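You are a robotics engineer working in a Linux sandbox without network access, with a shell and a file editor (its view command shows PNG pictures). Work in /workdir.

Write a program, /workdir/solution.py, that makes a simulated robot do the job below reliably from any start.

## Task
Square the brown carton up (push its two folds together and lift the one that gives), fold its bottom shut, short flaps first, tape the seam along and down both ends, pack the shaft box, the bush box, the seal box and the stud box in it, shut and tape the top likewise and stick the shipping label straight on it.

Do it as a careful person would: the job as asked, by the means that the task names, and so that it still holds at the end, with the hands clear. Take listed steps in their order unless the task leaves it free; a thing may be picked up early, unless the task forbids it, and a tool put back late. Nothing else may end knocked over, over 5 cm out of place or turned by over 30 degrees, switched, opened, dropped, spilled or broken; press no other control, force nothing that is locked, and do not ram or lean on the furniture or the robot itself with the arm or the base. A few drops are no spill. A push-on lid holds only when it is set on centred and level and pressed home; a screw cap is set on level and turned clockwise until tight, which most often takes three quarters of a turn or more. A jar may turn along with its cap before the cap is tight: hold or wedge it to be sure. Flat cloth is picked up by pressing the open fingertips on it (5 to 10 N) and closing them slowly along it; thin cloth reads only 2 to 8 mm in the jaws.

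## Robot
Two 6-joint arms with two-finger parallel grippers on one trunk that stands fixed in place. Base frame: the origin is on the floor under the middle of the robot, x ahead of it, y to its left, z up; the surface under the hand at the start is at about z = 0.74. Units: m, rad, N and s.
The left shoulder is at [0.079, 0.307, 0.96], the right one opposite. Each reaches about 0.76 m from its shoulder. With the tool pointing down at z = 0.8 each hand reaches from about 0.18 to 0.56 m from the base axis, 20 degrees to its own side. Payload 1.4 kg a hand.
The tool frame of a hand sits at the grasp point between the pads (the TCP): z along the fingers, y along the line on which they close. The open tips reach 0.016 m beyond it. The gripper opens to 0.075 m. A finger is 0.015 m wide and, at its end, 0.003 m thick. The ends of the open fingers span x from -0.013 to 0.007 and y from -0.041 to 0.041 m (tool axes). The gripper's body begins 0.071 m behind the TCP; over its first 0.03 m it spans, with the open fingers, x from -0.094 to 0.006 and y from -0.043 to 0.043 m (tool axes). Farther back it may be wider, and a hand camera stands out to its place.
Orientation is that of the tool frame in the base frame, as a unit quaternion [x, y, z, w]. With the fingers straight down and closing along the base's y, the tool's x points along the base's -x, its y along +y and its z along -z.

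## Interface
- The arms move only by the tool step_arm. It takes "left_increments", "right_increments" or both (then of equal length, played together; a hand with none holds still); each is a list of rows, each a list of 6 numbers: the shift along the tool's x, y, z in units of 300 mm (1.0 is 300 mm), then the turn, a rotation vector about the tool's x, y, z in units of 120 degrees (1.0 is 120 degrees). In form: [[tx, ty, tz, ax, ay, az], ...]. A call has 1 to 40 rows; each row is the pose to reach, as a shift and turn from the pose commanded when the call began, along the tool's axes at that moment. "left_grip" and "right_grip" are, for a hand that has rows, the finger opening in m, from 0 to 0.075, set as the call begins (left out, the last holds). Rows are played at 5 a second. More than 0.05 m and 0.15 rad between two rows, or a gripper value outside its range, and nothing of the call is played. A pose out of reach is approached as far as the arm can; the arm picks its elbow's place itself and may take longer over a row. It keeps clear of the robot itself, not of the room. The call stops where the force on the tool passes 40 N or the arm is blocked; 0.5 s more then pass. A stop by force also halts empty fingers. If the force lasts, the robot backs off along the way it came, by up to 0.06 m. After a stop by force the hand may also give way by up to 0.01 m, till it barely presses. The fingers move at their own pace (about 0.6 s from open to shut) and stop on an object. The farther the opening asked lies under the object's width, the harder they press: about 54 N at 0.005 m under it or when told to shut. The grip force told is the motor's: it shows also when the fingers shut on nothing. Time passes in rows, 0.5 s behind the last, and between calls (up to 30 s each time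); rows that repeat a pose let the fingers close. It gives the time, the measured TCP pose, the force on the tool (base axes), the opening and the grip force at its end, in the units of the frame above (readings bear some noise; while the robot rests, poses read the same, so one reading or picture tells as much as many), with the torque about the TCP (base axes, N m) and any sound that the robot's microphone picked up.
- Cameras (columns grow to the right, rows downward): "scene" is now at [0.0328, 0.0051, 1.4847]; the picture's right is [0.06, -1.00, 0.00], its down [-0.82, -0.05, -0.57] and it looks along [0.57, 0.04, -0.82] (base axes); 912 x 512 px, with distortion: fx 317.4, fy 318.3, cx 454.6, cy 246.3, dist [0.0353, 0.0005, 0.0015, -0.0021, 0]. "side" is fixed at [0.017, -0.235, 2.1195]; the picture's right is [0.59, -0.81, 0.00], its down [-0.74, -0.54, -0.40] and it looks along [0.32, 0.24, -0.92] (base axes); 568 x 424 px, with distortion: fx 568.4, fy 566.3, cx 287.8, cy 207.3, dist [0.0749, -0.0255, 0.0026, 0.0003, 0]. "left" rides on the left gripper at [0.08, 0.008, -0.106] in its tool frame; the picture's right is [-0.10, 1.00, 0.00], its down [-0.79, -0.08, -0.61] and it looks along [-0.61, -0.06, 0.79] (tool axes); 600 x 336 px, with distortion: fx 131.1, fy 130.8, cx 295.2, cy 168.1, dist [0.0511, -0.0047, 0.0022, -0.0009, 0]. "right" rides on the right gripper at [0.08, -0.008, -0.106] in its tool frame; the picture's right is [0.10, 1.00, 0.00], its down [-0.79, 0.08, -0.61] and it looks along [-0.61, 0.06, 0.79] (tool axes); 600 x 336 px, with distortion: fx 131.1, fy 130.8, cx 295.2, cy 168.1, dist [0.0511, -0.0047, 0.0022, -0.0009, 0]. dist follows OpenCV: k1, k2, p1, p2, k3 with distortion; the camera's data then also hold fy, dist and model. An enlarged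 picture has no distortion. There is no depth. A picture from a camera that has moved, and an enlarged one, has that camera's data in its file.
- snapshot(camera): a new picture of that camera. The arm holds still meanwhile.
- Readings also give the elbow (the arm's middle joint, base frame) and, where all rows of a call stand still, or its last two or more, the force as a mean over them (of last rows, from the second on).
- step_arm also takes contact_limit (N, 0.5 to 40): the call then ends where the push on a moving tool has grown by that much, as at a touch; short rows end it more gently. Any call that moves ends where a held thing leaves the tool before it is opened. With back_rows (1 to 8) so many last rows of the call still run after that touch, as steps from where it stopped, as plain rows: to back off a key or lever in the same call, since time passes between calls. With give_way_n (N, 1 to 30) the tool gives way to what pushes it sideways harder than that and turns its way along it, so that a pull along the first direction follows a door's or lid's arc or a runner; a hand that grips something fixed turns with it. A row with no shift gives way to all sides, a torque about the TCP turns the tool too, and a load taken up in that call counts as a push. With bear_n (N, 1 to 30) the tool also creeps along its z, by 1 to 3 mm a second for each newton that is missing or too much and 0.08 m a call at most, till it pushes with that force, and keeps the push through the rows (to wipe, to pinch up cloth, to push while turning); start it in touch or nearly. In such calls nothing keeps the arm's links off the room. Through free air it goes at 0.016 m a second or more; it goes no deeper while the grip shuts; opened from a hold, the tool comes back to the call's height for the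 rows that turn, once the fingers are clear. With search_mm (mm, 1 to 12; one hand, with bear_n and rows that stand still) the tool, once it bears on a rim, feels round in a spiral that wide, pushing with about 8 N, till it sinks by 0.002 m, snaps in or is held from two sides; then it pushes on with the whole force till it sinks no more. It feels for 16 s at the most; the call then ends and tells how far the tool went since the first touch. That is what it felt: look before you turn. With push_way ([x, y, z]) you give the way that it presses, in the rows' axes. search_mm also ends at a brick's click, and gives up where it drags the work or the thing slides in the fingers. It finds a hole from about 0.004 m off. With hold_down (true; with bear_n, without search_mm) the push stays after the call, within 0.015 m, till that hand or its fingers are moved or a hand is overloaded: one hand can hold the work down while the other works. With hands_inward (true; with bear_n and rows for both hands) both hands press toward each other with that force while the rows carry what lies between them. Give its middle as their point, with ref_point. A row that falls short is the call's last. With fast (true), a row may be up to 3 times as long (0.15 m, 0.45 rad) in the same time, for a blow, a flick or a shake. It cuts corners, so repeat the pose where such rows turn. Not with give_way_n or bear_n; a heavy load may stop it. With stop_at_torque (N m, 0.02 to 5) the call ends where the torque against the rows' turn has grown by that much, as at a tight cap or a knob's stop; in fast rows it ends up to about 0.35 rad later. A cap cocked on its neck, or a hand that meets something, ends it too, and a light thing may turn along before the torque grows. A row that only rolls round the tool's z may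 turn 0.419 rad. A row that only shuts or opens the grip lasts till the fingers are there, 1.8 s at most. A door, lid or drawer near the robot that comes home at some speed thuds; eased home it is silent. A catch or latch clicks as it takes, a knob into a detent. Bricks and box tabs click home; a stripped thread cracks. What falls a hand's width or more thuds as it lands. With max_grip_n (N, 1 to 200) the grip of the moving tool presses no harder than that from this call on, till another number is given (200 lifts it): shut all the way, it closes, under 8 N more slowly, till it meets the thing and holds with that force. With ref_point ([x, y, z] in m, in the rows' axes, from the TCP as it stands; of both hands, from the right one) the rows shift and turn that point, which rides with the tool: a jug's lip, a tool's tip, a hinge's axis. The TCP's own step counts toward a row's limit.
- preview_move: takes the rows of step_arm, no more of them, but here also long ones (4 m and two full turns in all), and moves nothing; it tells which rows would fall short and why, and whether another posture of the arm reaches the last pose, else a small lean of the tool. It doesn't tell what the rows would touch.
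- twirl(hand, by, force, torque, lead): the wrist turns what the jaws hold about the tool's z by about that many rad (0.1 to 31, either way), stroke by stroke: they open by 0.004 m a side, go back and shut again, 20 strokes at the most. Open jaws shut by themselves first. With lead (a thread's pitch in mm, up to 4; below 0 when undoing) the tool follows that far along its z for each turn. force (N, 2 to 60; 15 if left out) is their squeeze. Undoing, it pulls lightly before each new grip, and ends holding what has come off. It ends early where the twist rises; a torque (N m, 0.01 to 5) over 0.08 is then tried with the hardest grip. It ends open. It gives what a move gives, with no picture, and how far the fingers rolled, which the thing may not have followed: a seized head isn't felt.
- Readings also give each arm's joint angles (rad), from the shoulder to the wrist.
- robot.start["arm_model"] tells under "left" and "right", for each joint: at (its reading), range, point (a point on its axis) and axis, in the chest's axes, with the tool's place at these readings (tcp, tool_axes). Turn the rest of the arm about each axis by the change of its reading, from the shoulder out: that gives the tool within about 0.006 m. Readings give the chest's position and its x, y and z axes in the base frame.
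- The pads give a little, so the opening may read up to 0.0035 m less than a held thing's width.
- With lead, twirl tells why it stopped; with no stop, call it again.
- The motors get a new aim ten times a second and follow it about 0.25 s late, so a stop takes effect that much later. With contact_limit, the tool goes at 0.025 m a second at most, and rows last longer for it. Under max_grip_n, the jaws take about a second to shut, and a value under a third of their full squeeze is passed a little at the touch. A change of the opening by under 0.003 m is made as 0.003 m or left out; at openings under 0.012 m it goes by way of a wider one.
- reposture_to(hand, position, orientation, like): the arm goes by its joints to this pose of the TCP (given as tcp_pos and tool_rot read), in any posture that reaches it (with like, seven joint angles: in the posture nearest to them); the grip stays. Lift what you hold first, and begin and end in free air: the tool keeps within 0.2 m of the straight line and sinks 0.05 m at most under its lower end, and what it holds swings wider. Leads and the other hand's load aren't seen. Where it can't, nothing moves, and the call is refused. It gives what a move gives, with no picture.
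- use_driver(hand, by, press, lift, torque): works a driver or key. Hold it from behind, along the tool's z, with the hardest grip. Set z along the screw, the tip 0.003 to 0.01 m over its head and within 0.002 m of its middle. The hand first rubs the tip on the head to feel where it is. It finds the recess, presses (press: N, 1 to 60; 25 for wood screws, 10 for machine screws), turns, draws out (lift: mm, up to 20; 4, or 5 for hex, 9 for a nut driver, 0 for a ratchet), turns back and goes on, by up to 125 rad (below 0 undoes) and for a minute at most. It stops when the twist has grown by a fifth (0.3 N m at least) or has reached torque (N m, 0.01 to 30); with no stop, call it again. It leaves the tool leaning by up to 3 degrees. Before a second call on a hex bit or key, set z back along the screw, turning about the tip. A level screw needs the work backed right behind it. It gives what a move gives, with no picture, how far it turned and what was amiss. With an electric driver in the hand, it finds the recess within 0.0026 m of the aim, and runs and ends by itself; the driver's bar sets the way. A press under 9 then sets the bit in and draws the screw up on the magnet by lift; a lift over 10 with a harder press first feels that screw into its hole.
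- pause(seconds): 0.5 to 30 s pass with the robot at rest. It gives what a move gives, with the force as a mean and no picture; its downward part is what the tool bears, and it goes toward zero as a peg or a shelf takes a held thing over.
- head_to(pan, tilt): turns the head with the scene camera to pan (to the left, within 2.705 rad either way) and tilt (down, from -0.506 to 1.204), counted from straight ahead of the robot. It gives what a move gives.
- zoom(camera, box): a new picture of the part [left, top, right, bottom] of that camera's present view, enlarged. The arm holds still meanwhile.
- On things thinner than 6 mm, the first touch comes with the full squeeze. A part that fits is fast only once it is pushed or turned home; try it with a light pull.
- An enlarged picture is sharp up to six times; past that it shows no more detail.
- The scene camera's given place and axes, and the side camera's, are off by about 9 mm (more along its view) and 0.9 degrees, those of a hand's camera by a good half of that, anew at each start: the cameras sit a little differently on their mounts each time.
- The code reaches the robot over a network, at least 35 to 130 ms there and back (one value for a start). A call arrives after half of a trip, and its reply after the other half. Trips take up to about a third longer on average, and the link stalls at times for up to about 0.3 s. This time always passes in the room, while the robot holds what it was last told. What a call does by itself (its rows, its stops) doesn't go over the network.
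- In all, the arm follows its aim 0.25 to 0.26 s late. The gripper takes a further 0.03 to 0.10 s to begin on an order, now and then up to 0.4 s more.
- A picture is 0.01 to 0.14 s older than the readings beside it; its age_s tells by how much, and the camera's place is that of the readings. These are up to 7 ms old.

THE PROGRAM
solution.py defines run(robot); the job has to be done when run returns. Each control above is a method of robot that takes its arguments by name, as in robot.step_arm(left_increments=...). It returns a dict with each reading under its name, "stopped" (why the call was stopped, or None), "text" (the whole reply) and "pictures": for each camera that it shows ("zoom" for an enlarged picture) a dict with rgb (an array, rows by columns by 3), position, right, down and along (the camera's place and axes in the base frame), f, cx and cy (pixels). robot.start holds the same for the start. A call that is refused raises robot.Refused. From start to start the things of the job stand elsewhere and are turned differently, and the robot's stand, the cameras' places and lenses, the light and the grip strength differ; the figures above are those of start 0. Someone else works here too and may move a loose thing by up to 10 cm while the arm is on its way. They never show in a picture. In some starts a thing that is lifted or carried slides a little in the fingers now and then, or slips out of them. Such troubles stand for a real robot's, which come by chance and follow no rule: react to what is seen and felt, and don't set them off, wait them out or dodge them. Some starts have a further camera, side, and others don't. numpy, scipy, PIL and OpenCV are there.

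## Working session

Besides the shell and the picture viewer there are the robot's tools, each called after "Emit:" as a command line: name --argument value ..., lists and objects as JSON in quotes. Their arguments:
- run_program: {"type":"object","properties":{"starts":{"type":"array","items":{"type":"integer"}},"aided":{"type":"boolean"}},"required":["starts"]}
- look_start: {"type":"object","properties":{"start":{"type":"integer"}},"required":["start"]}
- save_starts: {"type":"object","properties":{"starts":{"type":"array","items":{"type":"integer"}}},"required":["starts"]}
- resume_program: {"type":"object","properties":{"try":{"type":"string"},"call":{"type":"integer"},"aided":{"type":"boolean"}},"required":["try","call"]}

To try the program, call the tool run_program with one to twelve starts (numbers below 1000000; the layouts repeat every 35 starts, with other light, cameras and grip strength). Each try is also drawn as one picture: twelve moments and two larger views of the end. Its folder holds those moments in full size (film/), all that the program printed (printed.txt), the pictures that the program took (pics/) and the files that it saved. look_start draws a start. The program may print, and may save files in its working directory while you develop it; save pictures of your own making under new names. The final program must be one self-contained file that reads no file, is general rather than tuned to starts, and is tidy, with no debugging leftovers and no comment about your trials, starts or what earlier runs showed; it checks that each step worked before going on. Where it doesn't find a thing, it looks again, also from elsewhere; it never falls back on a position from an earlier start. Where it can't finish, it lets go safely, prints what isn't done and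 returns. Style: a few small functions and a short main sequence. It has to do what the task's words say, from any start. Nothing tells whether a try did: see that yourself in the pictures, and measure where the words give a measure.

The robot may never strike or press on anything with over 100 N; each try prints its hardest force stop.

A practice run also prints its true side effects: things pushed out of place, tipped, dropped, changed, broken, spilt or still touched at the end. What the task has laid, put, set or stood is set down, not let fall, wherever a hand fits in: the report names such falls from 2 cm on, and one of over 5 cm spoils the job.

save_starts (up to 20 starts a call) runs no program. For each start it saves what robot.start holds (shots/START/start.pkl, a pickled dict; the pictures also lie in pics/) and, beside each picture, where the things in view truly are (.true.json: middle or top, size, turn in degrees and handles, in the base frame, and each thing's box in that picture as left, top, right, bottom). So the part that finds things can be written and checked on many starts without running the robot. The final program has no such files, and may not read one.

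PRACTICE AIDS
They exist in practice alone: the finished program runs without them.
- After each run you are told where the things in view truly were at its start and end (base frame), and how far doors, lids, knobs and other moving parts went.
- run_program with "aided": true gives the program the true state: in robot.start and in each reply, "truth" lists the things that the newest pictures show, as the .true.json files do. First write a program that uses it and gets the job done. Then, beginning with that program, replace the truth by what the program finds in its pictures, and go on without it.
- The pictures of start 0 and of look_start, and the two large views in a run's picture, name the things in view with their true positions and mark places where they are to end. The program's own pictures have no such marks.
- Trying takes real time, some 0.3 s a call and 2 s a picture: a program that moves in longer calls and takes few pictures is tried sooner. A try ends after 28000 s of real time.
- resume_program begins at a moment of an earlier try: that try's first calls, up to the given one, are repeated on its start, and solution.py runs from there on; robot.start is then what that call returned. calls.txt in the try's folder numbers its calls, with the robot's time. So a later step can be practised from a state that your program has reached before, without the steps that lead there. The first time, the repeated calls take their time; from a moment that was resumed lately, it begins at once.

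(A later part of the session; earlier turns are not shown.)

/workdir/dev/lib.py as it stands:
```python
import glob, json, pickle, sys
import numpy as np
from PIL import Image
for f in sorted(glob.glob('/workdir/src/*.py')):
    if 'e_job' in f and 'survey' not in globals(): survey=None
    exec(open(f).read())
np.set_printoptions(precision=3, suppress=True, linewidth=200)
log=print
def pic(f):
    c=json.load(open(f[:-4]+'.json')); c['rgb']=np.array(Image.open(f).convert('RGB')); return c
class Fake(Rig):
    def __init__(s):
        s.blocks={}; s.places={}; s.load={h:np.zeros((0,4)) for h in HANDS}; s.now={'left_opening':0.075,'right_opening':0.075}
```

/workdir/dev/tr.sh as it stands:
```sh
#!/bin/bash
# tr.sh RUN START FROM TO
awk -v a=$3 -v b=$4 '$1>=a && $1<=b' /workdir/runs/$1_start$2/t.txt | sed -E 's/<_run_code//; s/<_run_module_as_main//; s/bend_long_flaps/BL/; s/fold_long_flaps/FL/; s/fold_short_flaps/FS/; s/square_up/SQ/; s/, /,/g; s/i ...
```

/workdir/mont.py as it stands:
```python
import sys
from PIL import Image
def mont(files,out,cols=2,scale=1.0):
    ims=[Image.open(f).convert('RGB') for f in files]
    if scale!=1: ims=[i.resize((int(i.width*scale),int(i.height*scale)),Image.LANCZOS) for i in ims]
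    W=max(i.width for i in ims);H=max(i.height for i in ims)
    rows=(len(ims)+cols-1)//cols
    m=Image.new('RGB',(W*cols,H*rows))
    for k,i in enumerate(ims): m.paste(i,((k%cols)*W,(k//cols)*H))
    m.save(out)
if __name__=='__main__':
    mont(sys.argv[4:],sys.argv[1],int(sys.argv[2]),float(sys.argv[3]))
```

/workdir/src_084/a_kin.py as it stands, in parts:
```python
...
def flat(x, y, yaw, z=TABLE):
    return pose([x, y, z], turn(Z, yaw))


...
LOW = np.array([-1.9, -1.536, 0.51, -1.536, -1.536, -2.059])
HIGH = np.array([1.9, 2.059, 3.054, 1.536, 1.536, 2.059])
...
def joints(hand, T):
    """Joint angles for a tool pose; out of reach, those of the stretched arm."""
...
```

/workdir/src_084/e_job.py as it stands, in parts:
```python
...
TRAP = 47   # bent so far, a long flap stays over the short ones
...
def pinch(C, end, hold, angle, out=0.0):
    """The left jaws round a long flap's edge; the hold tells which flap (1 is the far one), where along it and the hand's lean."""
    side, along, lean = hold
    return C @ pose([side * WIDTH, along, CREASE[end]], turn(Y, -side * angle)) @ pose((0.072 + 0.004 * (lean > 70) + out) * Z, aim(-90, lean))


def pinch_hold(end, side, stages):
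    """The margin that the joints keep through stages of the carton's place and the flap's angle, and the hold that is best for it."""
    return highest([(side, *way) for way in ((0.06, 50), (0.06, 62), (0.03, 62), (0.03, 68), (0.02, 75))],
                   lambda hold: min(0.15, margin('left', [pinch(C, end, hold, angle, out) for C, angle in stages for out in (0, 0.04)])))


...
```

View /workdir/v/a.png

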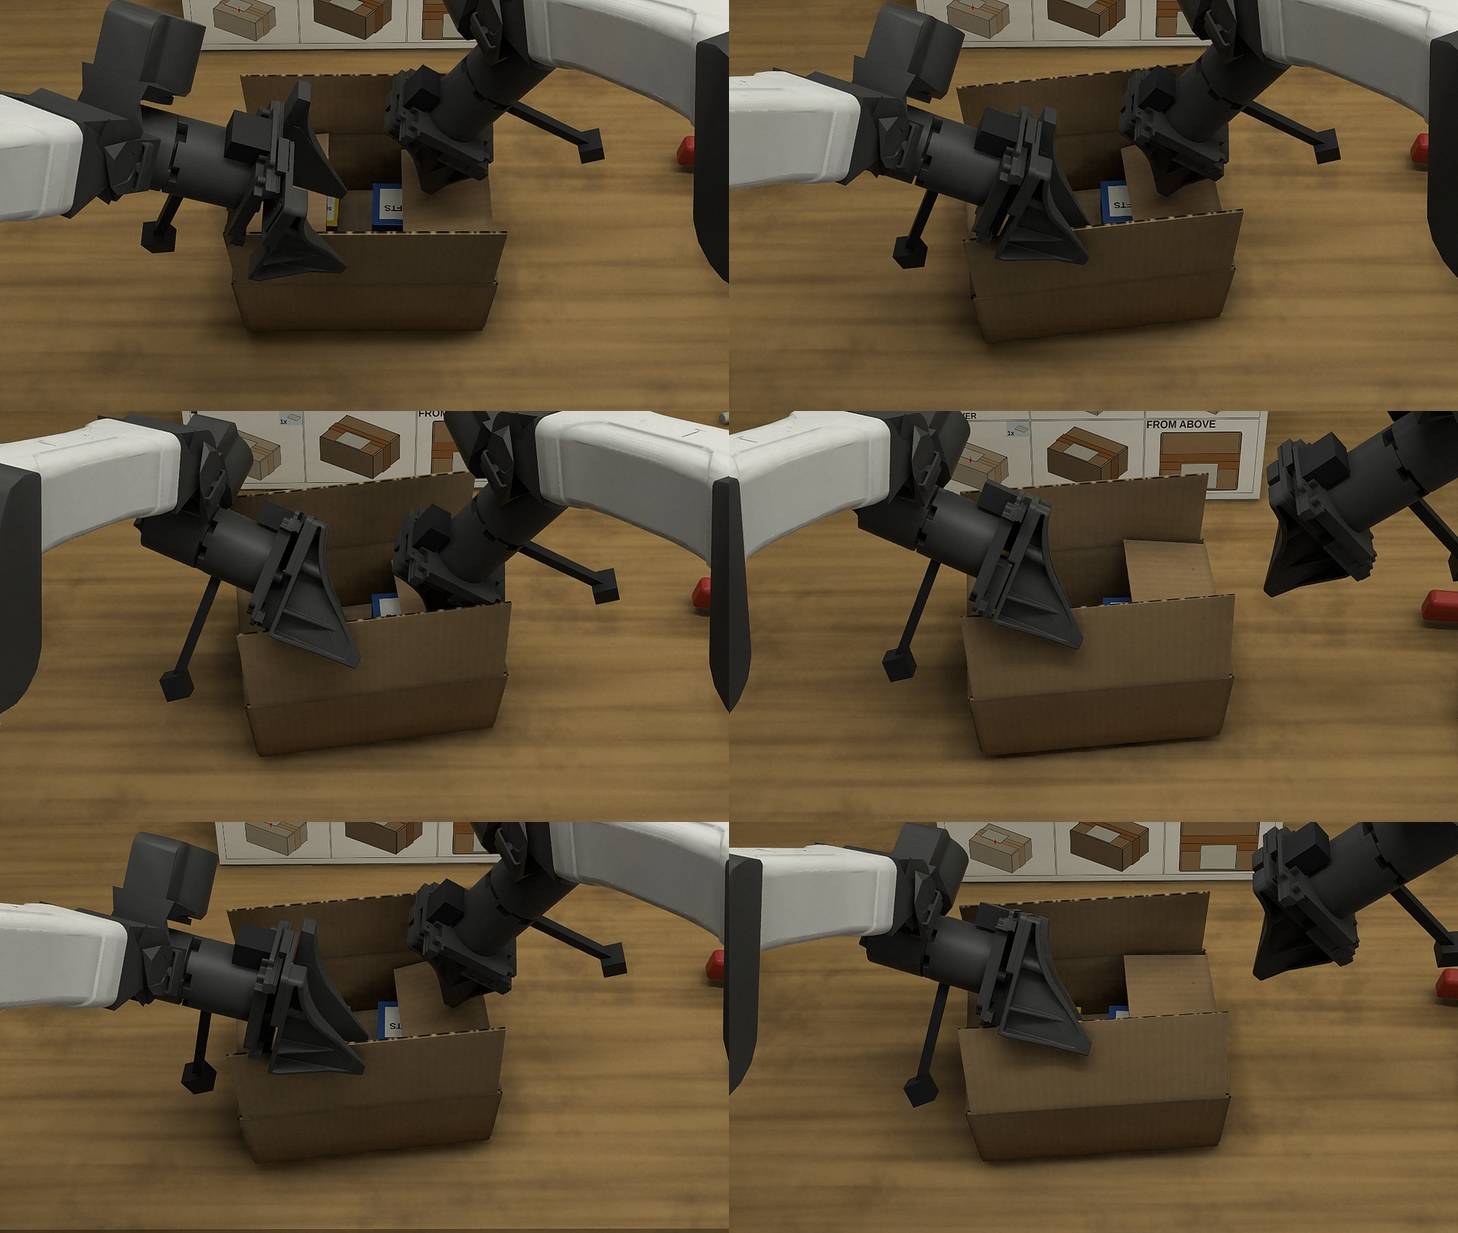

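```bash
cd /workdir && cat > /tmp/a.py <<'E'
exec(open('/workdir/dev/lib.py').read())
def m(T):
    q=joints('left',T); d=np.minimum(q-LOW,HIGH-q); return f'{d.min():5.2f}/{d.argmin()+1}'
for C in [(0.45,0,1),(0.457,0,-2),(0.435,0,2),(0.448,0.09,8),(0.457,-0.009,10),(0.475,0.031,6),(0.39,0.12,17),(0.42,0.04,0),(0.48,0.0,0),(0.48,0.09,10),(0.48,0.09,0)]:
    print(C, pinch_hold('top',-1,[(flat(*C),0),(flat(*C),TRAP)]))
    for along in (0.06,0.02):
        print('   ',along,' | '.join(f'{lean}: '+' '.join(m(pinch(flat(*C),'top',(-1,along,lean),a,o)) for a,o in ((0,0.04),(0,0),(47,0))) for lean in (40,50,62,68,75)))
E
python3 /tmp/a.py
```

```text
(0.45, 0, 1) (0.15, (-1, 0.03, 68))
    0.06 40:  0.77/4  0.92/4 -0.51/4 | 50:  0.78/5  0.78/5 -0.16/4 | 62:  0.58/5  0.58/5  0.21/4 | 68:  0.48/5  0.48/5  0.23/5 | 75:  0.37/5  0.37/5  0.15/5
    0.02 40:  0.81/4  0.97/4 -0.43/4 | 50:  0.83/5  0.83/5 -0.07/4 | 62:  0.65/5  0.65/5  0.29/5 | 68:  0.56/5  0.56/5  0.23/5 | 75:  0.47/5  0.47/5  0.18/5
(0.457, 0, -2) (np.float64(0.1497240422700521), (-1, 0.02, 75))
    0.06 40:  0.70/4  0.85/4 -0.56/4 | 50:  0.74/5  0.74/5 -0.50/4 | 62:  0.53/5  0.53/5 -0.04/4 | 68:  0.43/5  0.43/5  0.16/4 | 75:  0.32/5  0.32/5  0.14/5
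    0.02 40:  0.75/4  0.90/4 -0.48/4 | 50:  0.79/5  0.79/5 -0.39/4 | 62:  0.59/5  0.59/5  0.18/4 | 68:  0.50/5  0.50/5  0.22/5 | 75:  0.40/5  0.40/5  0.15/5
(0.435, 0, 2) (0.15, (-1, 0.03, 62))
    0.06 40:  0.81/4  0.97/5 -0.27/4 | 50:  0.80/5  0.80/5 -0.00/4 | 62:  0.60/5  0.60/5  0.30/5 | 68:  0.51/5  0.51/5  0.22/5 | 75:  0.40/5  0.40/5  0.15/5
    0.02 40:  0.86/4  1.01/5 -0.32/4 | 50:  0.86/5  0.86/5  0.11/4 | 62:  0.68/5  0.68/5  0.29/5 | 68:  0.59/5  0.59/5  0.23/5 | 75:  0.51/5  0.51/5  0.20/5
(0.448, 0.09, 8) (0.15, (-1, 0.03, 68))
    0.06 40:  0.73/4  0.89/4 -0.24/4 | 50:  0.74/5  0.74/5 -0.09/4 | 62:  0.52/5  0.52/5  0.11/4 | 68:  0.41/5  0.41/5  0.23/4 | 75:  0.29/5  0.29/5  0.15/5
    0.02 40:  0.81/4  0.96/5 -0.20/4 | 50:  0.79/5  0.79/5  0.02/4 | 62:  0.59/5  0.59/5  0.30/5 | 68:  0.49/5  0.49/5  0.23/5 | 75:  0.39/5  0.39/5  0.15/5
(0.457, -0.009, 10) (0.15, (-1, 0.06, 62))
    0.06 40:  0.92/4  1.05/5 -0.03/4 | 50:  0.91/5  0.91/5  0.33/4 | 62:  0.75/5  0.75/5  0.30/5 | 68:  0.67/5  0.67/3  0.26/5 | 75:  0.60/5  0.58/3  0.25/5
    0.02 40:  0.93/4  1.08/4 -0.05/4 | 50:  0.97/5  0.97/5  0.42/5 | 62:  0.82/5  0.82/5  0.33/5 | 68:  0.76/5  0.75/3  0.31/5 | 75:  0.69/5  0.66/3  0.32/5
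(0.475, 0.031, 6) (0.15, (-1, 0.03, 68))
    0.06 40:  0.77/4  0.93/4 -0.50/4 | 50:  0.78/5  0.78/5 -0.15/4 | 62:  0.58/5  0.58/5  0.24/4 | 68:  0.49/5  0.49/5  0.22/5 | 75:  0.38/5  0.38/5  0.15/5
    0.02 40:  0.82/4  0.97/4 -0.42/4 | 50:  0.84/5  0.84/5 -0.06/4 | 62:  0.65/5  0.65/5  0.29/5 | 68:  0.57/5  0.57/5  0.23/5 | 75:  0.48/5  0.48/5  0.19/5
(0.39, 0.12, 17) (0.15, (-1, 0.06, 62))
    0.06 40:  0.79/3  0.66/3  0.16/4 | 50:  0.67/3  0.54/3  0.29/4 | 62:  0.52/3  0.39/3  0.31/5 | 68:  0.44/3  0.32/3  0.23/5 | 75:  0.35/3  0.23/3  0.14/5
    0.02 40:  0.85/3  0.72/3  0.25/4 | 50:  0.71/3  0.58/3  0.44/5 | 62:  0.53/3  0.41/3  0.29/5 | 68:  0.44/3  0.32/3  0.23/5 | 75:  0.33/3  0.23/3  0.19/5
(0.42, 0.04, 0) (0.15, (-1, 0.03, 68))
    0.06 40:  0.72/4  0.88/4 -0.27/4 | 50:  0.73/5  0.73/5 -0.12/4 | 62:  0.52/5  0.52/5  0.08/4 | 68:  0.41/5  0.41/5  0.20/4 | 75:  0.28/5  0.28/5  0.15/5
    0.02 40:  0.80/4  0.96/5 -0.24/4 | 50:  0.79/5  0.79/5 -0.01/4 | 62:  0.58/5  0.58/5  0.31/4 | 68:  0.48/5  0.48/5  0.23/5 | 75:  0.38/5  0.38/5  0.15/5
(0.48, 0.0, 0) (0.15, (-1, 0.02, 75))
    0.06 40:  0.70/4  0.85/4 -0.54/4 | 50:  0.75/5  0.75/5 -0.47/4 | 62:  0.55/5  0.55/5 -0.06/4 | 68:  0.45/5  0.45/5  0.20/4 | 75:  0.34/5  0.34/5  0.14/5
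    0.02 40:  0.74/4  0.89/4 -0.46/4 | 50:  0.80/5  0.80/5 -0.36/4 | 62:  0.61/5  0.61/5  0.17/4 | 68:  0.51/5  0.51/5  0.22/5 | 75:  0.42/5  0.42/5  0.16/5
(0.48, 0.09, 10) (0.15, (-1, 0.03, 68))
    0.06 40:  0.74/4  0.89/4 -0.40/4 | 50:  0.75/5  0.75/5 -0.17/4 | 62:  0.54/5  0.54/5  0.10/4 | 68:  0.43/5  0.43/5  0.24/5 | 75:  0.32/5  0.32/5  0.14/5
    0.02 40:  0.80/4  0.95/4 -0.48/4 | 50:  0.80/5  0.80/5 -0.07/4 | 62:  0.61/5  0.61/5  0.30/5 | 68:  0.51/5  0.51/5  0.22/5 | 75:  0.41/5  0.41/5  0.16/5
(0.48, 0.09, 0) (np.float64(-0.3168293484372362), (-1, 0.02, 75))
    0.06 40:  0.53/4  0.68/4 -0.69/4 | 50:  0.58/4  0.68/5 -0.68/4 | 62:  0.46/5  0.46/5 -0.48/4 | 68:  0.35/5  0.35/5 -0.39/4 | 75:  0.23/5  0.23/5 -0.36/4
    0.02 40:  0.61/4  0.77/4 -0.63/4 | 50:  0.70/5  0.70/5 -0.60/4 | 62:  0.49/5  0.49/5 -0.31/4 | 68:  0.38/5  0.38/5 -0.17/4 | 75:  0.25/5  0.25/5 -0.02/4
```

```bash
cd /workdir && for d in runs/08[23]_*; do for k in 6 15; do grep -B3 "^== $k " $d/o.txt | grep "^carton" | tail -1 | sed -E "s/off \[[^]]*\]//; s/^carton/${d:5}/"; done; done | sort -k2,2 -s; grep -c "bend " runs/083*/o.txt
```

```text
083_start63 bottom folded (0.450 0.083 11) 0.876 89  {'far': 0, 'near': 1, 'left': 100, 'right': 91} [105, 91, 2, 0]
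083_start67 bottom folded (0.448 0.083 8) 0.876 88  {'far': 0, 'left': 106, 'near': 0, 'right': 106} [111, 107, 1, -3]
083_start71 bottom folded (0.438 0.002 -4) 0.876 92  {'far': -1, 'near': -1, 'left': 98, 'right': 91} [93, 95, 1, 0]
083_start72 bottom folded (0.455 -0.007 -2) 0.876 89  {'far': 0, 'near': 0, 'left': 100, 'right': 100} [93, 92, 3, -2]
083_start73 bottom folded (0.446 -0.001 0) 0.876 88  {'left': 94, 'far': 0, 'near': 0, 'right': 93} [93, 96, 4, -3]
083_start78 bottom folded (0.448 0.089 8) 0.876 92  {'left': 93, 'near': 0, 'far': 0, 'right': 95} [94, 99, 2, 0]
083_start80 bottom folded (0.417 -0.186 -5) 0.876 65  {'right': -1} [88, 89, 49, 94]
083_start86 bottom folded (0.448 -0.004 -1) 0.876 90  {'far': 0, 'near': 0, 'left': 98, 'right': 97} [104, 101, 2, -1]
083_start87 bottom folded (0.467 0.136 64) 0.876 36  {'left': -1, 'near': 1, 'far': 0, 'right': 1} [83, 80, 18, 3]
083_start90 bottom folded (0.452 0.028 2) 0.876 90  {'far': 0, 'left': 100, 'near': 0, 'right': 98} [105, 89, 3, -1]
083_start67 top folded (0.462 0.076 8) 0.792 88  {'near': 24, 'left': 85, 'far': 0, 'right': 88} [87, 89, 1, 27]
083_start71 top folded (0.465 0.004 0) 0.792 88  {'near': 26, 'far': 0, 'left': 84, 'right': 88} [83, 95, 3, 29]
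083_start72 top folded (0.467 0.028 8) 0.792 90  {'near': 13, 'left': 84, 'far': 1, 'right': 80} [86, 83, 3, 15]
083_start73 top folded (0.435 -0.001 2) 0.792 88  {'left': 83, 'far': -1, 'near': 24, 'right': 88} [85, 95, 1, 25]
083_start78 top folded (0.453 0.091 7) 0.792 88  {'left': 83, 'far': 0, 'near': 25, 'right': 88} [87, 96, 3, 27]
083_start86 top folded (0.486 -0.010 10) 0.792 88  {'left': 83, 'far': 0, 'near': 14, 'right': 88} [87, 94, 2, 16]
083_start90 top folded (0.479 0.029 6) 0.792 88  {'near': 26, 'left': 83, 'far': -1, 'right': 88} [84, 93, 0, 29]
runs/083_start63/o.txt:30
runs/083_start67/o.txt:55
runs/083_start71/o.txt:59
runs/083_start72/o.txt:253
runs/083_start73/o.txt:55
runs/083_start78/o.txt:56
runs/083_start80/o.txt:19
runs/083_start84/o.txt:0
runs/083_start86/o.txt:59
runs/083_start87/o.txt:13
runs/083_start90/o.txt:59
runs/083_start93/o.txt:0
```

```bash
cd /workdir && grep -n "^== 7" -A62 runs/083_start63/o.txt | cut -c1-200 | grep -v "match"; dev/tr.sh 083 63 255 300 200
```

```text
188:== 7 taping the bottom: call 270 t 436 cpu 51 real 1699
190-gun (0.390 -0.503 -180) 0 off [-1.  -0.7  0.   0. ]
192-has_moved gun False 1
194-carton bottom ajar (0.422 -0.083 51) 0.876 88 off [-2.8 -2.6  0.   1.6] {'far': 53, 'near': 52, 'left': 100, 'right': 91} [99, 93, 55, 54]
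195-hold 0.004233403662587513 [  1.8    -1.582 -13.619] bbf=89 bw=92 fbf=90 ftf=2 lbf=100 lw=88 rbf=91
197-held (0.421 -0.082 50) off [ 3.3 -1.3  0.   1.1]
198-roll (-0.16, 0.03, -3) (0, 0) true [-2, -154, 38] read [3, -160, 32] box [-1, 3] est [   3. -160.   32.] pull [ 0.8 -0.  -0.5] 
199-   roller 0.72 [-4. -4. -2.]
200-   roller off [-2.  1.]
201-  STOP 294 stopped in row 5 (right hand): the held thing left the tool; the commanded pose is now the measured  []
202-RETRY 294 the gun slipped from the fingers None
213-RETRY 317 the gun is not to be seen as it should be None
224-on.py", line 1332, in persist
225-    return action()
226-  File "solution.py", line 2125, in <lambda>
227-    stroke, rig.heard = persist(rig, lambda: bring_gun(rig, end)), ''
228-                                             ~~~~~~~~~^^^^^^^^^^
229-  File "solution.py", line 2063, in bring_gun
230-    take_gun(rig, TAPING_GRASP)
231-    ~~~~~~~~^^^^^^^^^^^^^^^^^^^
232-  File "solution.py", line 1416, in take_gun
233-    find(rig, 'gun')
234-    ~~~~^^^^^^^^^^^^
235-  File "solution.py", line 1223, in f
236-    r = real(rig, *a); guarded(report)(rig, r, *a); return r
237-  File "solution.py", line 1049, in find
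238-    return note(rig, name, LOOKS[name].search(rig, name, rig.places.get(name))[0])
239-                           ~~~~~~~~~~~~~~~~~~^^^^^^^^^^^^^^^^^^^^^^^^^^^^^^^^^
240-  File "solution.py", line 866, in search
241-    raise Trouble(f'the {name} is not to be seen as it should be')
242-<run_path>.Trouble: the gun is not to be seen as it should be
243-
256 412 track<bend<BL C[420,-85,876]/51/0 bbf=90 bw=92 fbf=11 lbf=100 rbf=91 L[24,3,195]F[-4,-1,-12]o0 R[-76,0,252]F[3,0,-1]o40
257 413 track<bend<BL C[419,-85,876]/51/0 bbf=90 bw=92 fbf=24 lbf=100 rbf=91 L[24,3,195]F[-6,-1,-12]o0 R[-59,0,249]F[6,0,-3]o40
258 414 track<bend<BL C[418,-86,876]/51/0 bbf=90 bw=92 fbf=38 lbf=100 rbf=91 L[25,3,195]F[-6,-1,-12]o0 R[-43,1,240]F[5,0,-3]o40
260 415 track<bend<BL C[418,-86,876]/51/0 bbf=90 bw=92 fbf=51 lbf=100 rbf=91 L[25,3,195]F[-6,-1,-12]o0 R[-33,0,230]F[6,0,-5]o40
261 416 track<bend<BL C[418,-86,876]/51/0 bbf=90 bw=92 fbf=70 ftf=3 lbf=100 rbf=91 L[25,3,195]F[-6,-1,-12]o0 R[-22,1,212]F[4,0,-5]o40
262 417 track<bend<BL C[418,-86,876]/51/0 bbf=90 bw=92 fbf=83 ftf=4 lbf=100 rbf=91 L[25,3,195]F[-5,-1,-13]o0 R[-19,1,198]F[3,0,-5]o40
264 418 track<bend<BL C[418,-86,876]/51/0 bbf=90 bw=92 fbf=90 ftf=4 lbf=100 rbf=91 L[24,3,194]F[-5,-2,-13]o0 R[-19,1,191]F[3,0,-5]o40
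265 419 BL<FL<attempt C[417,-88,876]/51/0 bbf=90 btf=-3 bw=92 fbf=90 ftf=5 lbf=100 rbf=91 R[-20,1,188]F[1,0,-11]o40
266 424 BL<FL<attempt C[416,-88,876]/51/0 bbf=90 btf=-3 bw=92 fbf=90 ftf=6 lbf=100 rbf=91 L[25,3,195]F[-5,-1,-13]o0 R[-20,0,188]F[1,0,-11]o40
267 427 BL<FL<attempt C[419,-85,876]/51/0 bbf=53 bw=92 fbf=52 ftf=2 lbf=100 rbf=91 L[90,6,272]F[0,0,0]o0 R[-87,-2,275]F[1,0,-1]o40
268 432 travel<retire<FL C[419,-85,876]/51/0 bbf=53 bw=92 fbf=52 ftf=2 lbf=100 rbf=91 L[415,622,243]F[0,0,1]o0
269 436 travel<retire<FL C[419,-85,876]/51/0  R[-560,-181,246]F[0,0,-1]o40
272 440 travel<pick<take_gun C[419,-85,876]/51/0 fbf=52 ftf=2 R[-282,-286,82]F[-1,0,-1]o52
274 441 track<pick<take_gun C[422,-83,876]/51/0 fbf=52 ftf=2 R[-285,-288,69]F[-1,0,-2]o52
275 442 track<pick<take_gun C[422,-83,876]/51/0 fbf=52 ftf=2 R[-288,-285,9]F[-1,0,-1]o52
276 443 track<pick<take_gun C[422,-83,876]/51/0 fbf=52 ftf=2 R[-304,-269,4]F[0,0,1]o52
277 445 grip<pick<take_gun C[422,-83,876]/51/0 fbf=52 ftf=2 R[-304,-268,4]F[0,0,1]o22
278 446 shift<pick<take_gun C[422,-83,876]/51/0 fbf=52 ftf=2 R[-302,-270,44]F[0,1,5]o22 red [394,-505,807]/179/1
280 453 travel<hold_down<bring_gun C[418,-86,876]/51/0 bbf=53 bw=92 fbf=52 lbf=100 rbf=91 L[-2,87,273]F[0,0,1]o75
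281 454 track<hold_down<bring_gun C[419,-84,876]/51/0 bbf=53 bw=92 fbf=53 lbf=100 rbf=91 L[-4,85,238]F[0,1,1]o75
283 455 track<hold_down<bring_gun C[420,-83,876]/50/0 bbf=56 bw=92 fbf=56 lbf=100 rbf=91 L[-6,85,236]F[0,0,-2]o62
284 456 track<hold_down<bring_gun C[420,-82,876]/50/0 bbf=65 bw=92 fbf=66 lbf=100 rbf=91 L[-7,83,225]F[0,-1,-4]o53
285 457 track<hold_down<bring_gun C[420,-82,876]/50/0 bbf=73 bw=92 fbf=75 lbf=100 rbf=91 L[-7,83,214]F[0,-2,-7]o48
287 458 track<hold_down<bring_gun C[421,-82,876]/50/0 bbf=84 bw=92 fbf=86 lbf=100 rbf=91 L[-6,83,201]F[0,-2,-8]o41
288 460 hold_down<bring_gun<persist C[421,-82,876]/50/0 bbf=89 bw=92 fbf=90 lbf=100 rbf=91 L[-6,84,195]F[0,-2,-14]o41
290 466 travel<bring_gun<persist C[421,-82,876]/50/0 bbf=89 bw=92 fbf=90 lbf=100 rbf=92 R[22,-177,393]F[1,0,5]o22 red [560,-210,1089]/-170/86
291 466 roll<settle C[421,-82,876]/50/0 bbf=89 bw=92 fbf=90 lbf=100 rbf=92 R[27,-185,415]F[2,-1,4]o22 red [574,-209,1112]/-26/91
294 469 roll<tape_right_end C[426,-87,876]/50/0 bbf=80 bw=92 fbf=82 lbf=100 rbf=91 R[38,-186,367]F[1,0,-1]o0  thud stopped in row 5 (right hand): the held thing left the tool; the comma
296 471 shift<withdraw<let_go C[430,-90,876]/50/0 bbf=53 bw=92 fbf=54 lbf=100 rbf=91 L[-8,68,314]F[-1,-5,-11]o42  thud
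298 477 travel<retire<withdraw C[430,-90,876]/50/0 bbf=53 bw=92 fbf=54 lbf=100 rbf=91 L[409,639,246]F[0,0,-1]o42
300 483 travel<retire<withdraw C[430,-90,876]/50/0  R[-563,-174,244]F[0,1,0]o0
```

```bash
cd /workdir && ls runs/083_start63/ && grep -h "left the tool\|slipped" runs/08*/o.txt runs/07[6-9]*/o.txt | cut -c1-90 | sort | uniq -c | sort -rn | head -30; grep -l slipped runs/*/printed.txt | xargs grep -c slipped; python3 mont.py v/a.png 1 1.3 runs/083_start63/retry294.png runs/083_start63/fail7.png
```

```text
calls.txt
cases.pk
fail7.png
film
film.png
o.txt
pics
printed.txt
retry294.png
retry317.png
solution.py
steps.pk
t.txt
      1 RETRY 294 the gun slipped from the fingers None
      1   STOP 94 stopped in row 7 (right hand): the held thing left the tool; the commanded pose 
      1   STOP 93 stopped in row 4 (right hand): the held thing left the tool; the commanded pose 
      1   STOP 86 stopped in row 3 (right hand): the held thing left the tool; the commanded pose 
      1   STOP 71 stopped in row 7 (right hand): the held thing left the tool; the commanded pose 
      1   STOP 48 stopped in row 13 (right hand): the held thing left the tool; the commanded pose
      1   STOP 46 stopped in row 4 (right hand): the held thing left the tool; the commanded pose 
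      1   STOP 408 stopped in row 6 (left hand): the held thing left the tool; the commanded pose 
      1   STOP 33 stopped in row 8 (right hand): the held thing left the tool; the commanded pose 
      1   STOP 33 stopped in row 5 (right hand): the held thing left the tool; the commanded pose 
      1   STOP 294 stopped in row 5 (right hand): the held thing left the tool; the commanded pose
      1   STOP 262 stopped in row 3 (left hand): the held thing left the tool; the commanded pose 
      1   STOP 238 stopped in row 7 (right hand): the held thing left the tool; the commanded pose
      1   STOP 201 stopped in row 1 (left hand): the held thing left the tool; the commanded pose 
      1   STOP 200 stopped in row 5 (right hand): the held thing left the tool; the commanded pose
      1   STOP 177 stopped in row 4 (right hand): the held thing left the tool; the commanded pose
      1   STOP 167 stopped in row 4 (right hand): the held thing left the tool; the commanded pose
      1   STOP 159 stopped in row 3 (right hand): the held thing left the tool; the commanded pose
      1   STOP 145 stopped in row 7 (right hand): the held thing left the tool; the commanded pose
      1   STOP 144 stopped in row 6 (right hand): the held thing left the tool; the commanded pose
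      1   STOP 137 stopped in row 3 (right hand): the held thing left the tool; the commanded pose
      1   STOP 126 stopped in row 14 (right hand): the held thing left the tool; the commanded pos
      1   STOP 121 stopped in row 5 (right hand): the held thing left the tool; the commanded pose
      1   STOP 115 stopped in row 5 (right hand): the held thing left the tool; the commanded pose
      1   STOP 114 stopped in row 3 (right hand): the held thing left the tool; the commanded pose
      1   STOP 114 stopped in row 2 (right hand): the held thing left the tool; the commanded pose
      1   STOP 105 stopped in row 7 (right hand): the held thing left the tool; the commanded pose
runs/081_start44/printed.txt:1
runs/083_start63/printed.txt:1
```

View /workdir/v/a.png

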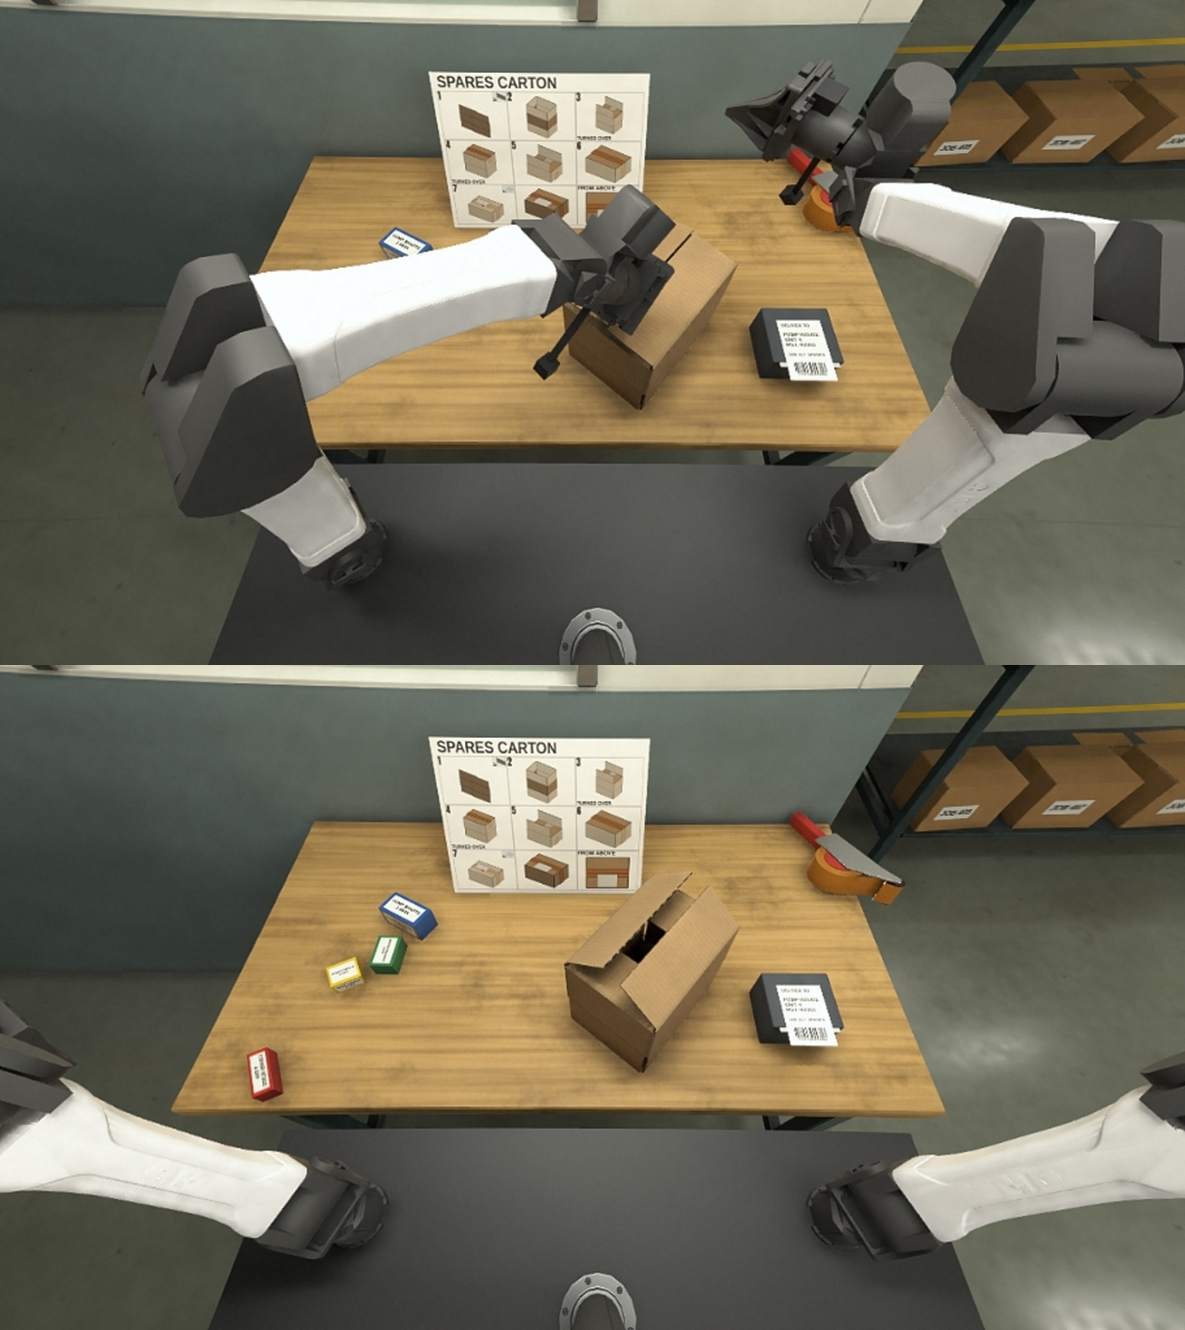

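```bash
cd /workdir && grep -n "^== 17" -A70 runs/083_start78/o.txt | cut -c1-220 | grep -v "match.*\(top\|gun\)"; dev/tr.sh 083 78 835 890 180
```

```text
482:== 17 putting the tape gun back: call 777 t 1177 cpu 110 real 4942
484-carton top shut (0.472 0.047 63) 0.792 90 off [-2.9 -2.3  0.  -0.1] {'left': 90, 'far': 90, 'near': 90, 'right': 90} []
486-gun (0.434 -0.506 177) 0 off [-0.8  0.7  0.   1. ]
488-has_moved gun False 1
491-gun (0.393 0.045 -33) 0 off [-3.9 -1.4  2.   0. ]
493-has_moved gun False 5
495-gun (0.479 -0.203 -1) 0 off [-3.4  0.9  0.   0. ]
496-== 18 sticking the label on: call 810 t 1238 cpu 116 real 5148
498-carton top shut (0.472 0.046 63) 0.792 90 off [-2.  -0.7  0.  -0.5] {'left': 90, 'far': 90, 'near': 90, 'right': 90} []
499-label plan 45 0 -90 [0.449 0.005 0.847] -27.078744630762973 30
500-   match [ 0.413 -0.359  0.   ] 0.9 1.0 label @812
501-   match [ 0.413 -0.359  0.   ] 0.9 1.0 label @813
502-label (0.415 -0.360 0) off [-1.7  0.9  0.   0. ]
503-wall -0.024410379896971368
504-   match [  0.44    0.007 -28.579] 0.99 0.51 label @837
505-laid (0.445 0.006 -28) 4 [0.845, 0.868] off [-5.1  1.   0.  -0.6] true from aim [-4.2  1.2  0.  -0.9]
506-   match [  0.445   0.005 -25.579] 1.0 0.49 label @845
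507-laid (0.451 0.005 -26) 5 [0.845, 0.868] off [-5.6  0.4  0.   0.4] true from aim [1.8 0.2 0.  1.1]
508-  STOP 850 None ['row 12 (row 12: the arm would meet the other arm; short by 0.009 m and 0.0 rad)']
509-no way [ 1.187  1.053  0.894  1.306 -1.046  0.126] [-1.158  0.386  1.268  1.351  0.027 -0.197] [0.008 0.121]
510-RETRY 851 the arm found no free way None
511-  STOP 854 None ['row 3 (row 3: the arm would meet the other arm; short by 0.006 m and 0.0 rad)']
512-refused it found no way there; nothing moved
514-carton top shut (0.472 0.047 64) 0.792 90 off [-3.9 -2.3  0.  -0.5] {'left': 90, 'far': 90, 'near': 90, 'right': 90} []
515-label plan 45 0 -90 [0.448 0.005 0.847] -26.569034945931357 30
516-   match [ 0.437 -0.35   0.   ] 0.94 1.0 label @860
517-   match [ 0.437 -0.35   0.   ] 0.94 1.0 label @861
518-label (0.448 0.006 -26) off [ -10.7 -356.3    0.    26. ]
519-  VISION BAD label 861
520-wall -0.04157990348392415
521-   match [  0.445   0.005 -25.069] 0.99 0.54 label @883
522-laid (0.448 0.006 -26) 0 [0.845, 0.847] off [-3.3 -1.4  0.   0.9] true from aim [0.1 1.4 0.  0.6]
523-  STOP 889 None ['row 11 (row 11: the arm would meet the other arm; short by 0.005 m and 0.0 rad)']
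524-no way [ 1.194  1.082  0.849  1.368 -1.049  0.181] [-1.158  0.386  1.268  1.351  0.027 -0.197] [0.011 0.121]
525-RETRY 890 the arm found no free way None
526-  STOP 893 None ['row 3 (row 3: the arm would meet the other arm; short by 0.006 m and 0.0 rad)']
527-refused it found no way there; nothing moved
529-carton top shut (0.472 0.047 64) 0.792 90 off [-4.  -2.3  0.  -0.5] {'left': 90, 'far': 90, 'near': 90, 'right': 90} []
533-carton top shut (0.471 0.057 69) 0.792 90 off [-3.5 -1.4  0.  -0. ] {'left': 90, 'far': 90, 'near': 90, 'right': 90} []
537-carton top shut (0.468 0.061 73) 0.792 90 off [-4.1 -2.8  0.  -0.3] {'left': 90, 'far': 90, 'near': 90, 'right': 90} []
538-label plan 40 0 -90 [0.45  0.015 0.847] -17.197466403862528 30
539-   match [ 0.437 -0.348  0.5  ] 0.95 1.0 label @932
540-   match [ 0.437 -0.348  0.5  ] 0.96 1.0 label @933
541-label (0.451 0.017 -17) off [ -13.7 -365.2    0.    17.5]
542-  VISION BAD label 933
543-wall -0.04087050251127622
544-   match [  0.447   0.015 -16.197] 0.99 0.63 label @955
545-laid (0.451 0.017 -17) 0 [0.845, 0.847] off [-4.3 -1.6  0.   0.8] true from aim [0.5 1.6 0.  0.2]
546-  STOP 961 None ['row 11 (row 11: the arm would meet the other arm; short by 0.037 m and 0.07 rad)']
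547-== 19 checking the label: call 969 t 1609 cpu 262 real 6808
548-   match [  0.447   0.015 -16.697] 0.97 1.0 label @970
549-laid (0.451 0.017 -17) 0 [0.845, 0.846] off [-3.8 -1.6  0.   0.3] true from aim [0.5 1.6 0.  0.2]
550-== 20 end: call 970 t 1609 real 6811
835 1272 track<hold_label<stick_label C[472,47,792]/63/0 bbf=90 btf=90 bw=90 fbf=90 ftf=90 lbf=90 ltf=90 rtf=90 R[-48,46,120]F[0,0,0]o0 ship[445,6,856]/-118/4
838 1274 hold_label<stick_label<attempt C[472,46,792]/64/0 bbf=90 btf=90 bw=90 ftf=90 lbf=90 ltf=90 rtf=90 R[-46,-7,201]F[0,0,1]o0 ship[481,-8,912]/-117/39
839 1275 track<hold_label<stick_label C[472,46,792]/64/0 bbf=90 btf=90 bw=90 ftf=90 lbf=90 ltf=90 rtf=90 R[-44,-12,203]F[0,0,0]o0 ship[487,-7,914]/-116/41
841 1277 track<hold_label<stick_label C[472,46,792]/64/0 bbf=90 btf=90 bw=90 ftf=90 lbf=90 ltf=90 rtf=90 R[-47,5,177]F[0,1,0]o0 ship[471,-3,888]/-116/41
842 1278 track<hold_label<stick_label C[472,47,792]/63/0 bbf=90 btf=90 bw=90 fbf=90 ftf=90 lbf=90 ltf=90 rtf=90 R[-47,28,141]F[0,0,0]o0 ship[459,2,867]/-116/21
843 1279 track<hold_label<stick_label C[472,47,792]/63/0 bbf=90 btf=90 bw=90 fbf=90 ftf=90 lbf=90 ltf=90 rtf=90 R[-47,39,120]F[0,0,0]o0 ship[451,5,857]/-116/5
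846 1287 travel<stick_label<attempt C[472,46,792]/64/0 bbf=90 btf=90 bw=90 ftf=90 lbf=90 ltf=90 rtf=90 L[-48,-44,138]F[0,0,0]o0
847 1294 press_label<stick_label<attempt C[472,47,792]/64/0 bbf=90 btf=90 bw=90 fbf=90 ftf=90 lbf=90 ltf=90 rtf=90 L[-47,-2,111]F[0,-1,-8]o0
849 1296 grip<stick_label<attempt C[472,47,792]/64/0 bbf=90 btf=90 bw=90 fbf=90 ftf=90 lbf=90 ltf=90 rtf=90 R[-46,39,118]F[0,0,0]o12 ship[449,6,852]/-116/0
850 1298 stick_label<attempt C[472,47,792]/64/0 bbf=90 btf=90 bw=90 fbf=90 ftf=90 lbf=90 ltf=90 rtf=90 R[-46,94,152]F[-1,4,4]o12 ship[449,6,846]/-116/0
853 1332 shift<withdraw<let_go C[471,46,792]/64/0 bbf=90 btf=90 bw=90 ftf=90 lbf=90 ltf=90 rtf=90 L[-45,-2,157]F[0,0,1]o0
854 1333 shift<withdraw<let_go C[471,46,792]/64/0 bbf=90 btf=90 bw=90 ftf=90 lbf=90 ltf=90 rtf=90 R[-49,93,170]F[1,3,7]o12
856 1339 travel<retire<withdraw C[472,47,792]/64/0 bbf=90 btf=90 bw=90 fbf=90 ftf=90 lbf=90 ltf=90 rtf=90 L[407,500,243]F[0,0,1]o0
858 1346 travel<retire<withdraw C[472,47,792]/64/0  R[-731,-54,242]F[0,0,1]o12
862 1354 travel<take_label<stick_label C[471,45,792]/64/0 bbf=90 btf=90 bw=90 ltf=90 rbf=90 rtf=90 R[-396,-95,121]F[0,3,3]o61
863 1355 track<take_label<stick_label C[471,45,792]/64/0 bbf=90 btf=90 bw=90 ltf=90 rbf=90 rtf=90 R[-395,-94,97]F[0,-1,-1]o61
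865 1357 track<take_label<stick_label C[471,45,792]/64/0 bbf=90 btf=90 bw=90 ltf=90 rbf=90 rtf=90 R[-393,-94,68]F[0,-1,-1]o61
866 1358 track<take_label<stick_label C[471,45,792]/64/0 bbf=90 btf=90 bw=90 ltf=90 rbf=90 rtf=90 R[-393,-94,67]F[0,0,0]o61
867 1359 track<take_label<stick_label C[471,45,792]/64/0 bbf=90 btf=90 bw=90 ltf=90 rbf=90 rtf=90 R[-385,-116,66]F[0,-2,-2]o61
869 1361 take_label<stick_label<attempt C[471,45,792]/64/0 bbf=90 btf=90 bw=90 ltf=90 rbf=90 rtf=90 R[-380,-127,51]F[2,-7,-5]o61
870 1363 track<take_label<stick_label C[471,45,792]/64/0 bbf=90 btf=90 bw=90 ltf=90 rbf=90 rtf=90 R[-387,-112,66]F[0,1,1]o61
871 1364 track<take_label<stick_label C[471,45,792]/64/0 bbf=90 btf=90 bw=90 ltf=90 rbf=90 rtf=90 R[-388,-105,71]F[0,2,2]o40
873 1365 track<take_label<stick_label C[471,45,792]/64/0 bbf=90 btf=90 bw=90 ltf=90 rbf=90 rtf=90 R[-393,-97,74]F[0,0,0]o19
874 1367 take_label<stick_label<attempt C[471,45,792]/64/0 bbf=90 btf=90 bw=90 ltf=90 rbf=90 rtf=90 R[-396,-92,79]F[0,-2,-2]o0
875 1370 take_label<stick_label C[471,45,792]/64/0 bbf=90 btf=90 bw=90 ltf=90 rbf=90 rtf=90 R[-397,-90,176]F[0,0,0]o0
877 1375 travel<hold_label<stick_label C[471,46,792]/64/0 bbf=90 btf=90 bw=90 ftf=90 lbf=90 ltf=90 rtf=90 R[-47,-9,208]F[0,1,0]o0
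878 1375 track<hold_label<stick_label C[471,46,792]/64/0 bbf=90 btf=90 bw=90 ftf=90 lbf=90 ltf=90 rtf=90 R[-47,-9,208]F[0,1,0]o0
879 1377 track<hold_label<stick_label C[472,47,792]/64/0 bbf=90 btf=90 bw=90 fbf=90 ftf=90 lbf=90 ltf=90 rtf=90 R[-49,19,175]F[0,0,-1]o0
881 1378 track<hold_label<stick_label C[472,47,792]/64/0 bbf=90 btf=90 bw=90 fbf=90 ftf=90 lbf=90 ltf=90 rtf=90 R[-49,35,141]F[0,0,-1]o0
882 1380 track<hold_label<stick_label C[472,47,792]/64/0 bbf=90 btf=90 bw=90 fbf=90 ftf=90 lbf=90 ltf=90 rtf=90 R[-48,45,120]F[0,1,0]o0
885 1387 travel<stick_label<attempt C[471,46,792]/64/0 bbf=90 btf=90 bw=90 ftf=90 lbf=90 ltf=90 rtf=90 L[-49,-41,139]F[0,0,-1]o0
886 1394 press_label<stick_label<attempt C[472,47,792]/64/0 bbf=90 btf=90 bw=90 fbf=90 ftf=90 lbf=90 ltf=90 rtf=90 L[-50,0,111]F[0,-1,-8]o0
888 1396 grip<stick_label<attempt C[472,47,792]/64/0 bbf=90 btf=90 bw=90 fbf=90 ftf=90 lbf=90 ltf=90 rtf=90 R[-49,47,118]F[0,0,0]o12
889 1398 stick_label<attempt C[472,47,792]/64/0 bbf=90 btf=90 bw=90 fbf=90 ftf=90 lbf=90 ltf=90 rtf=90 R[-48,98,151]F[-1,5,4]o12
```

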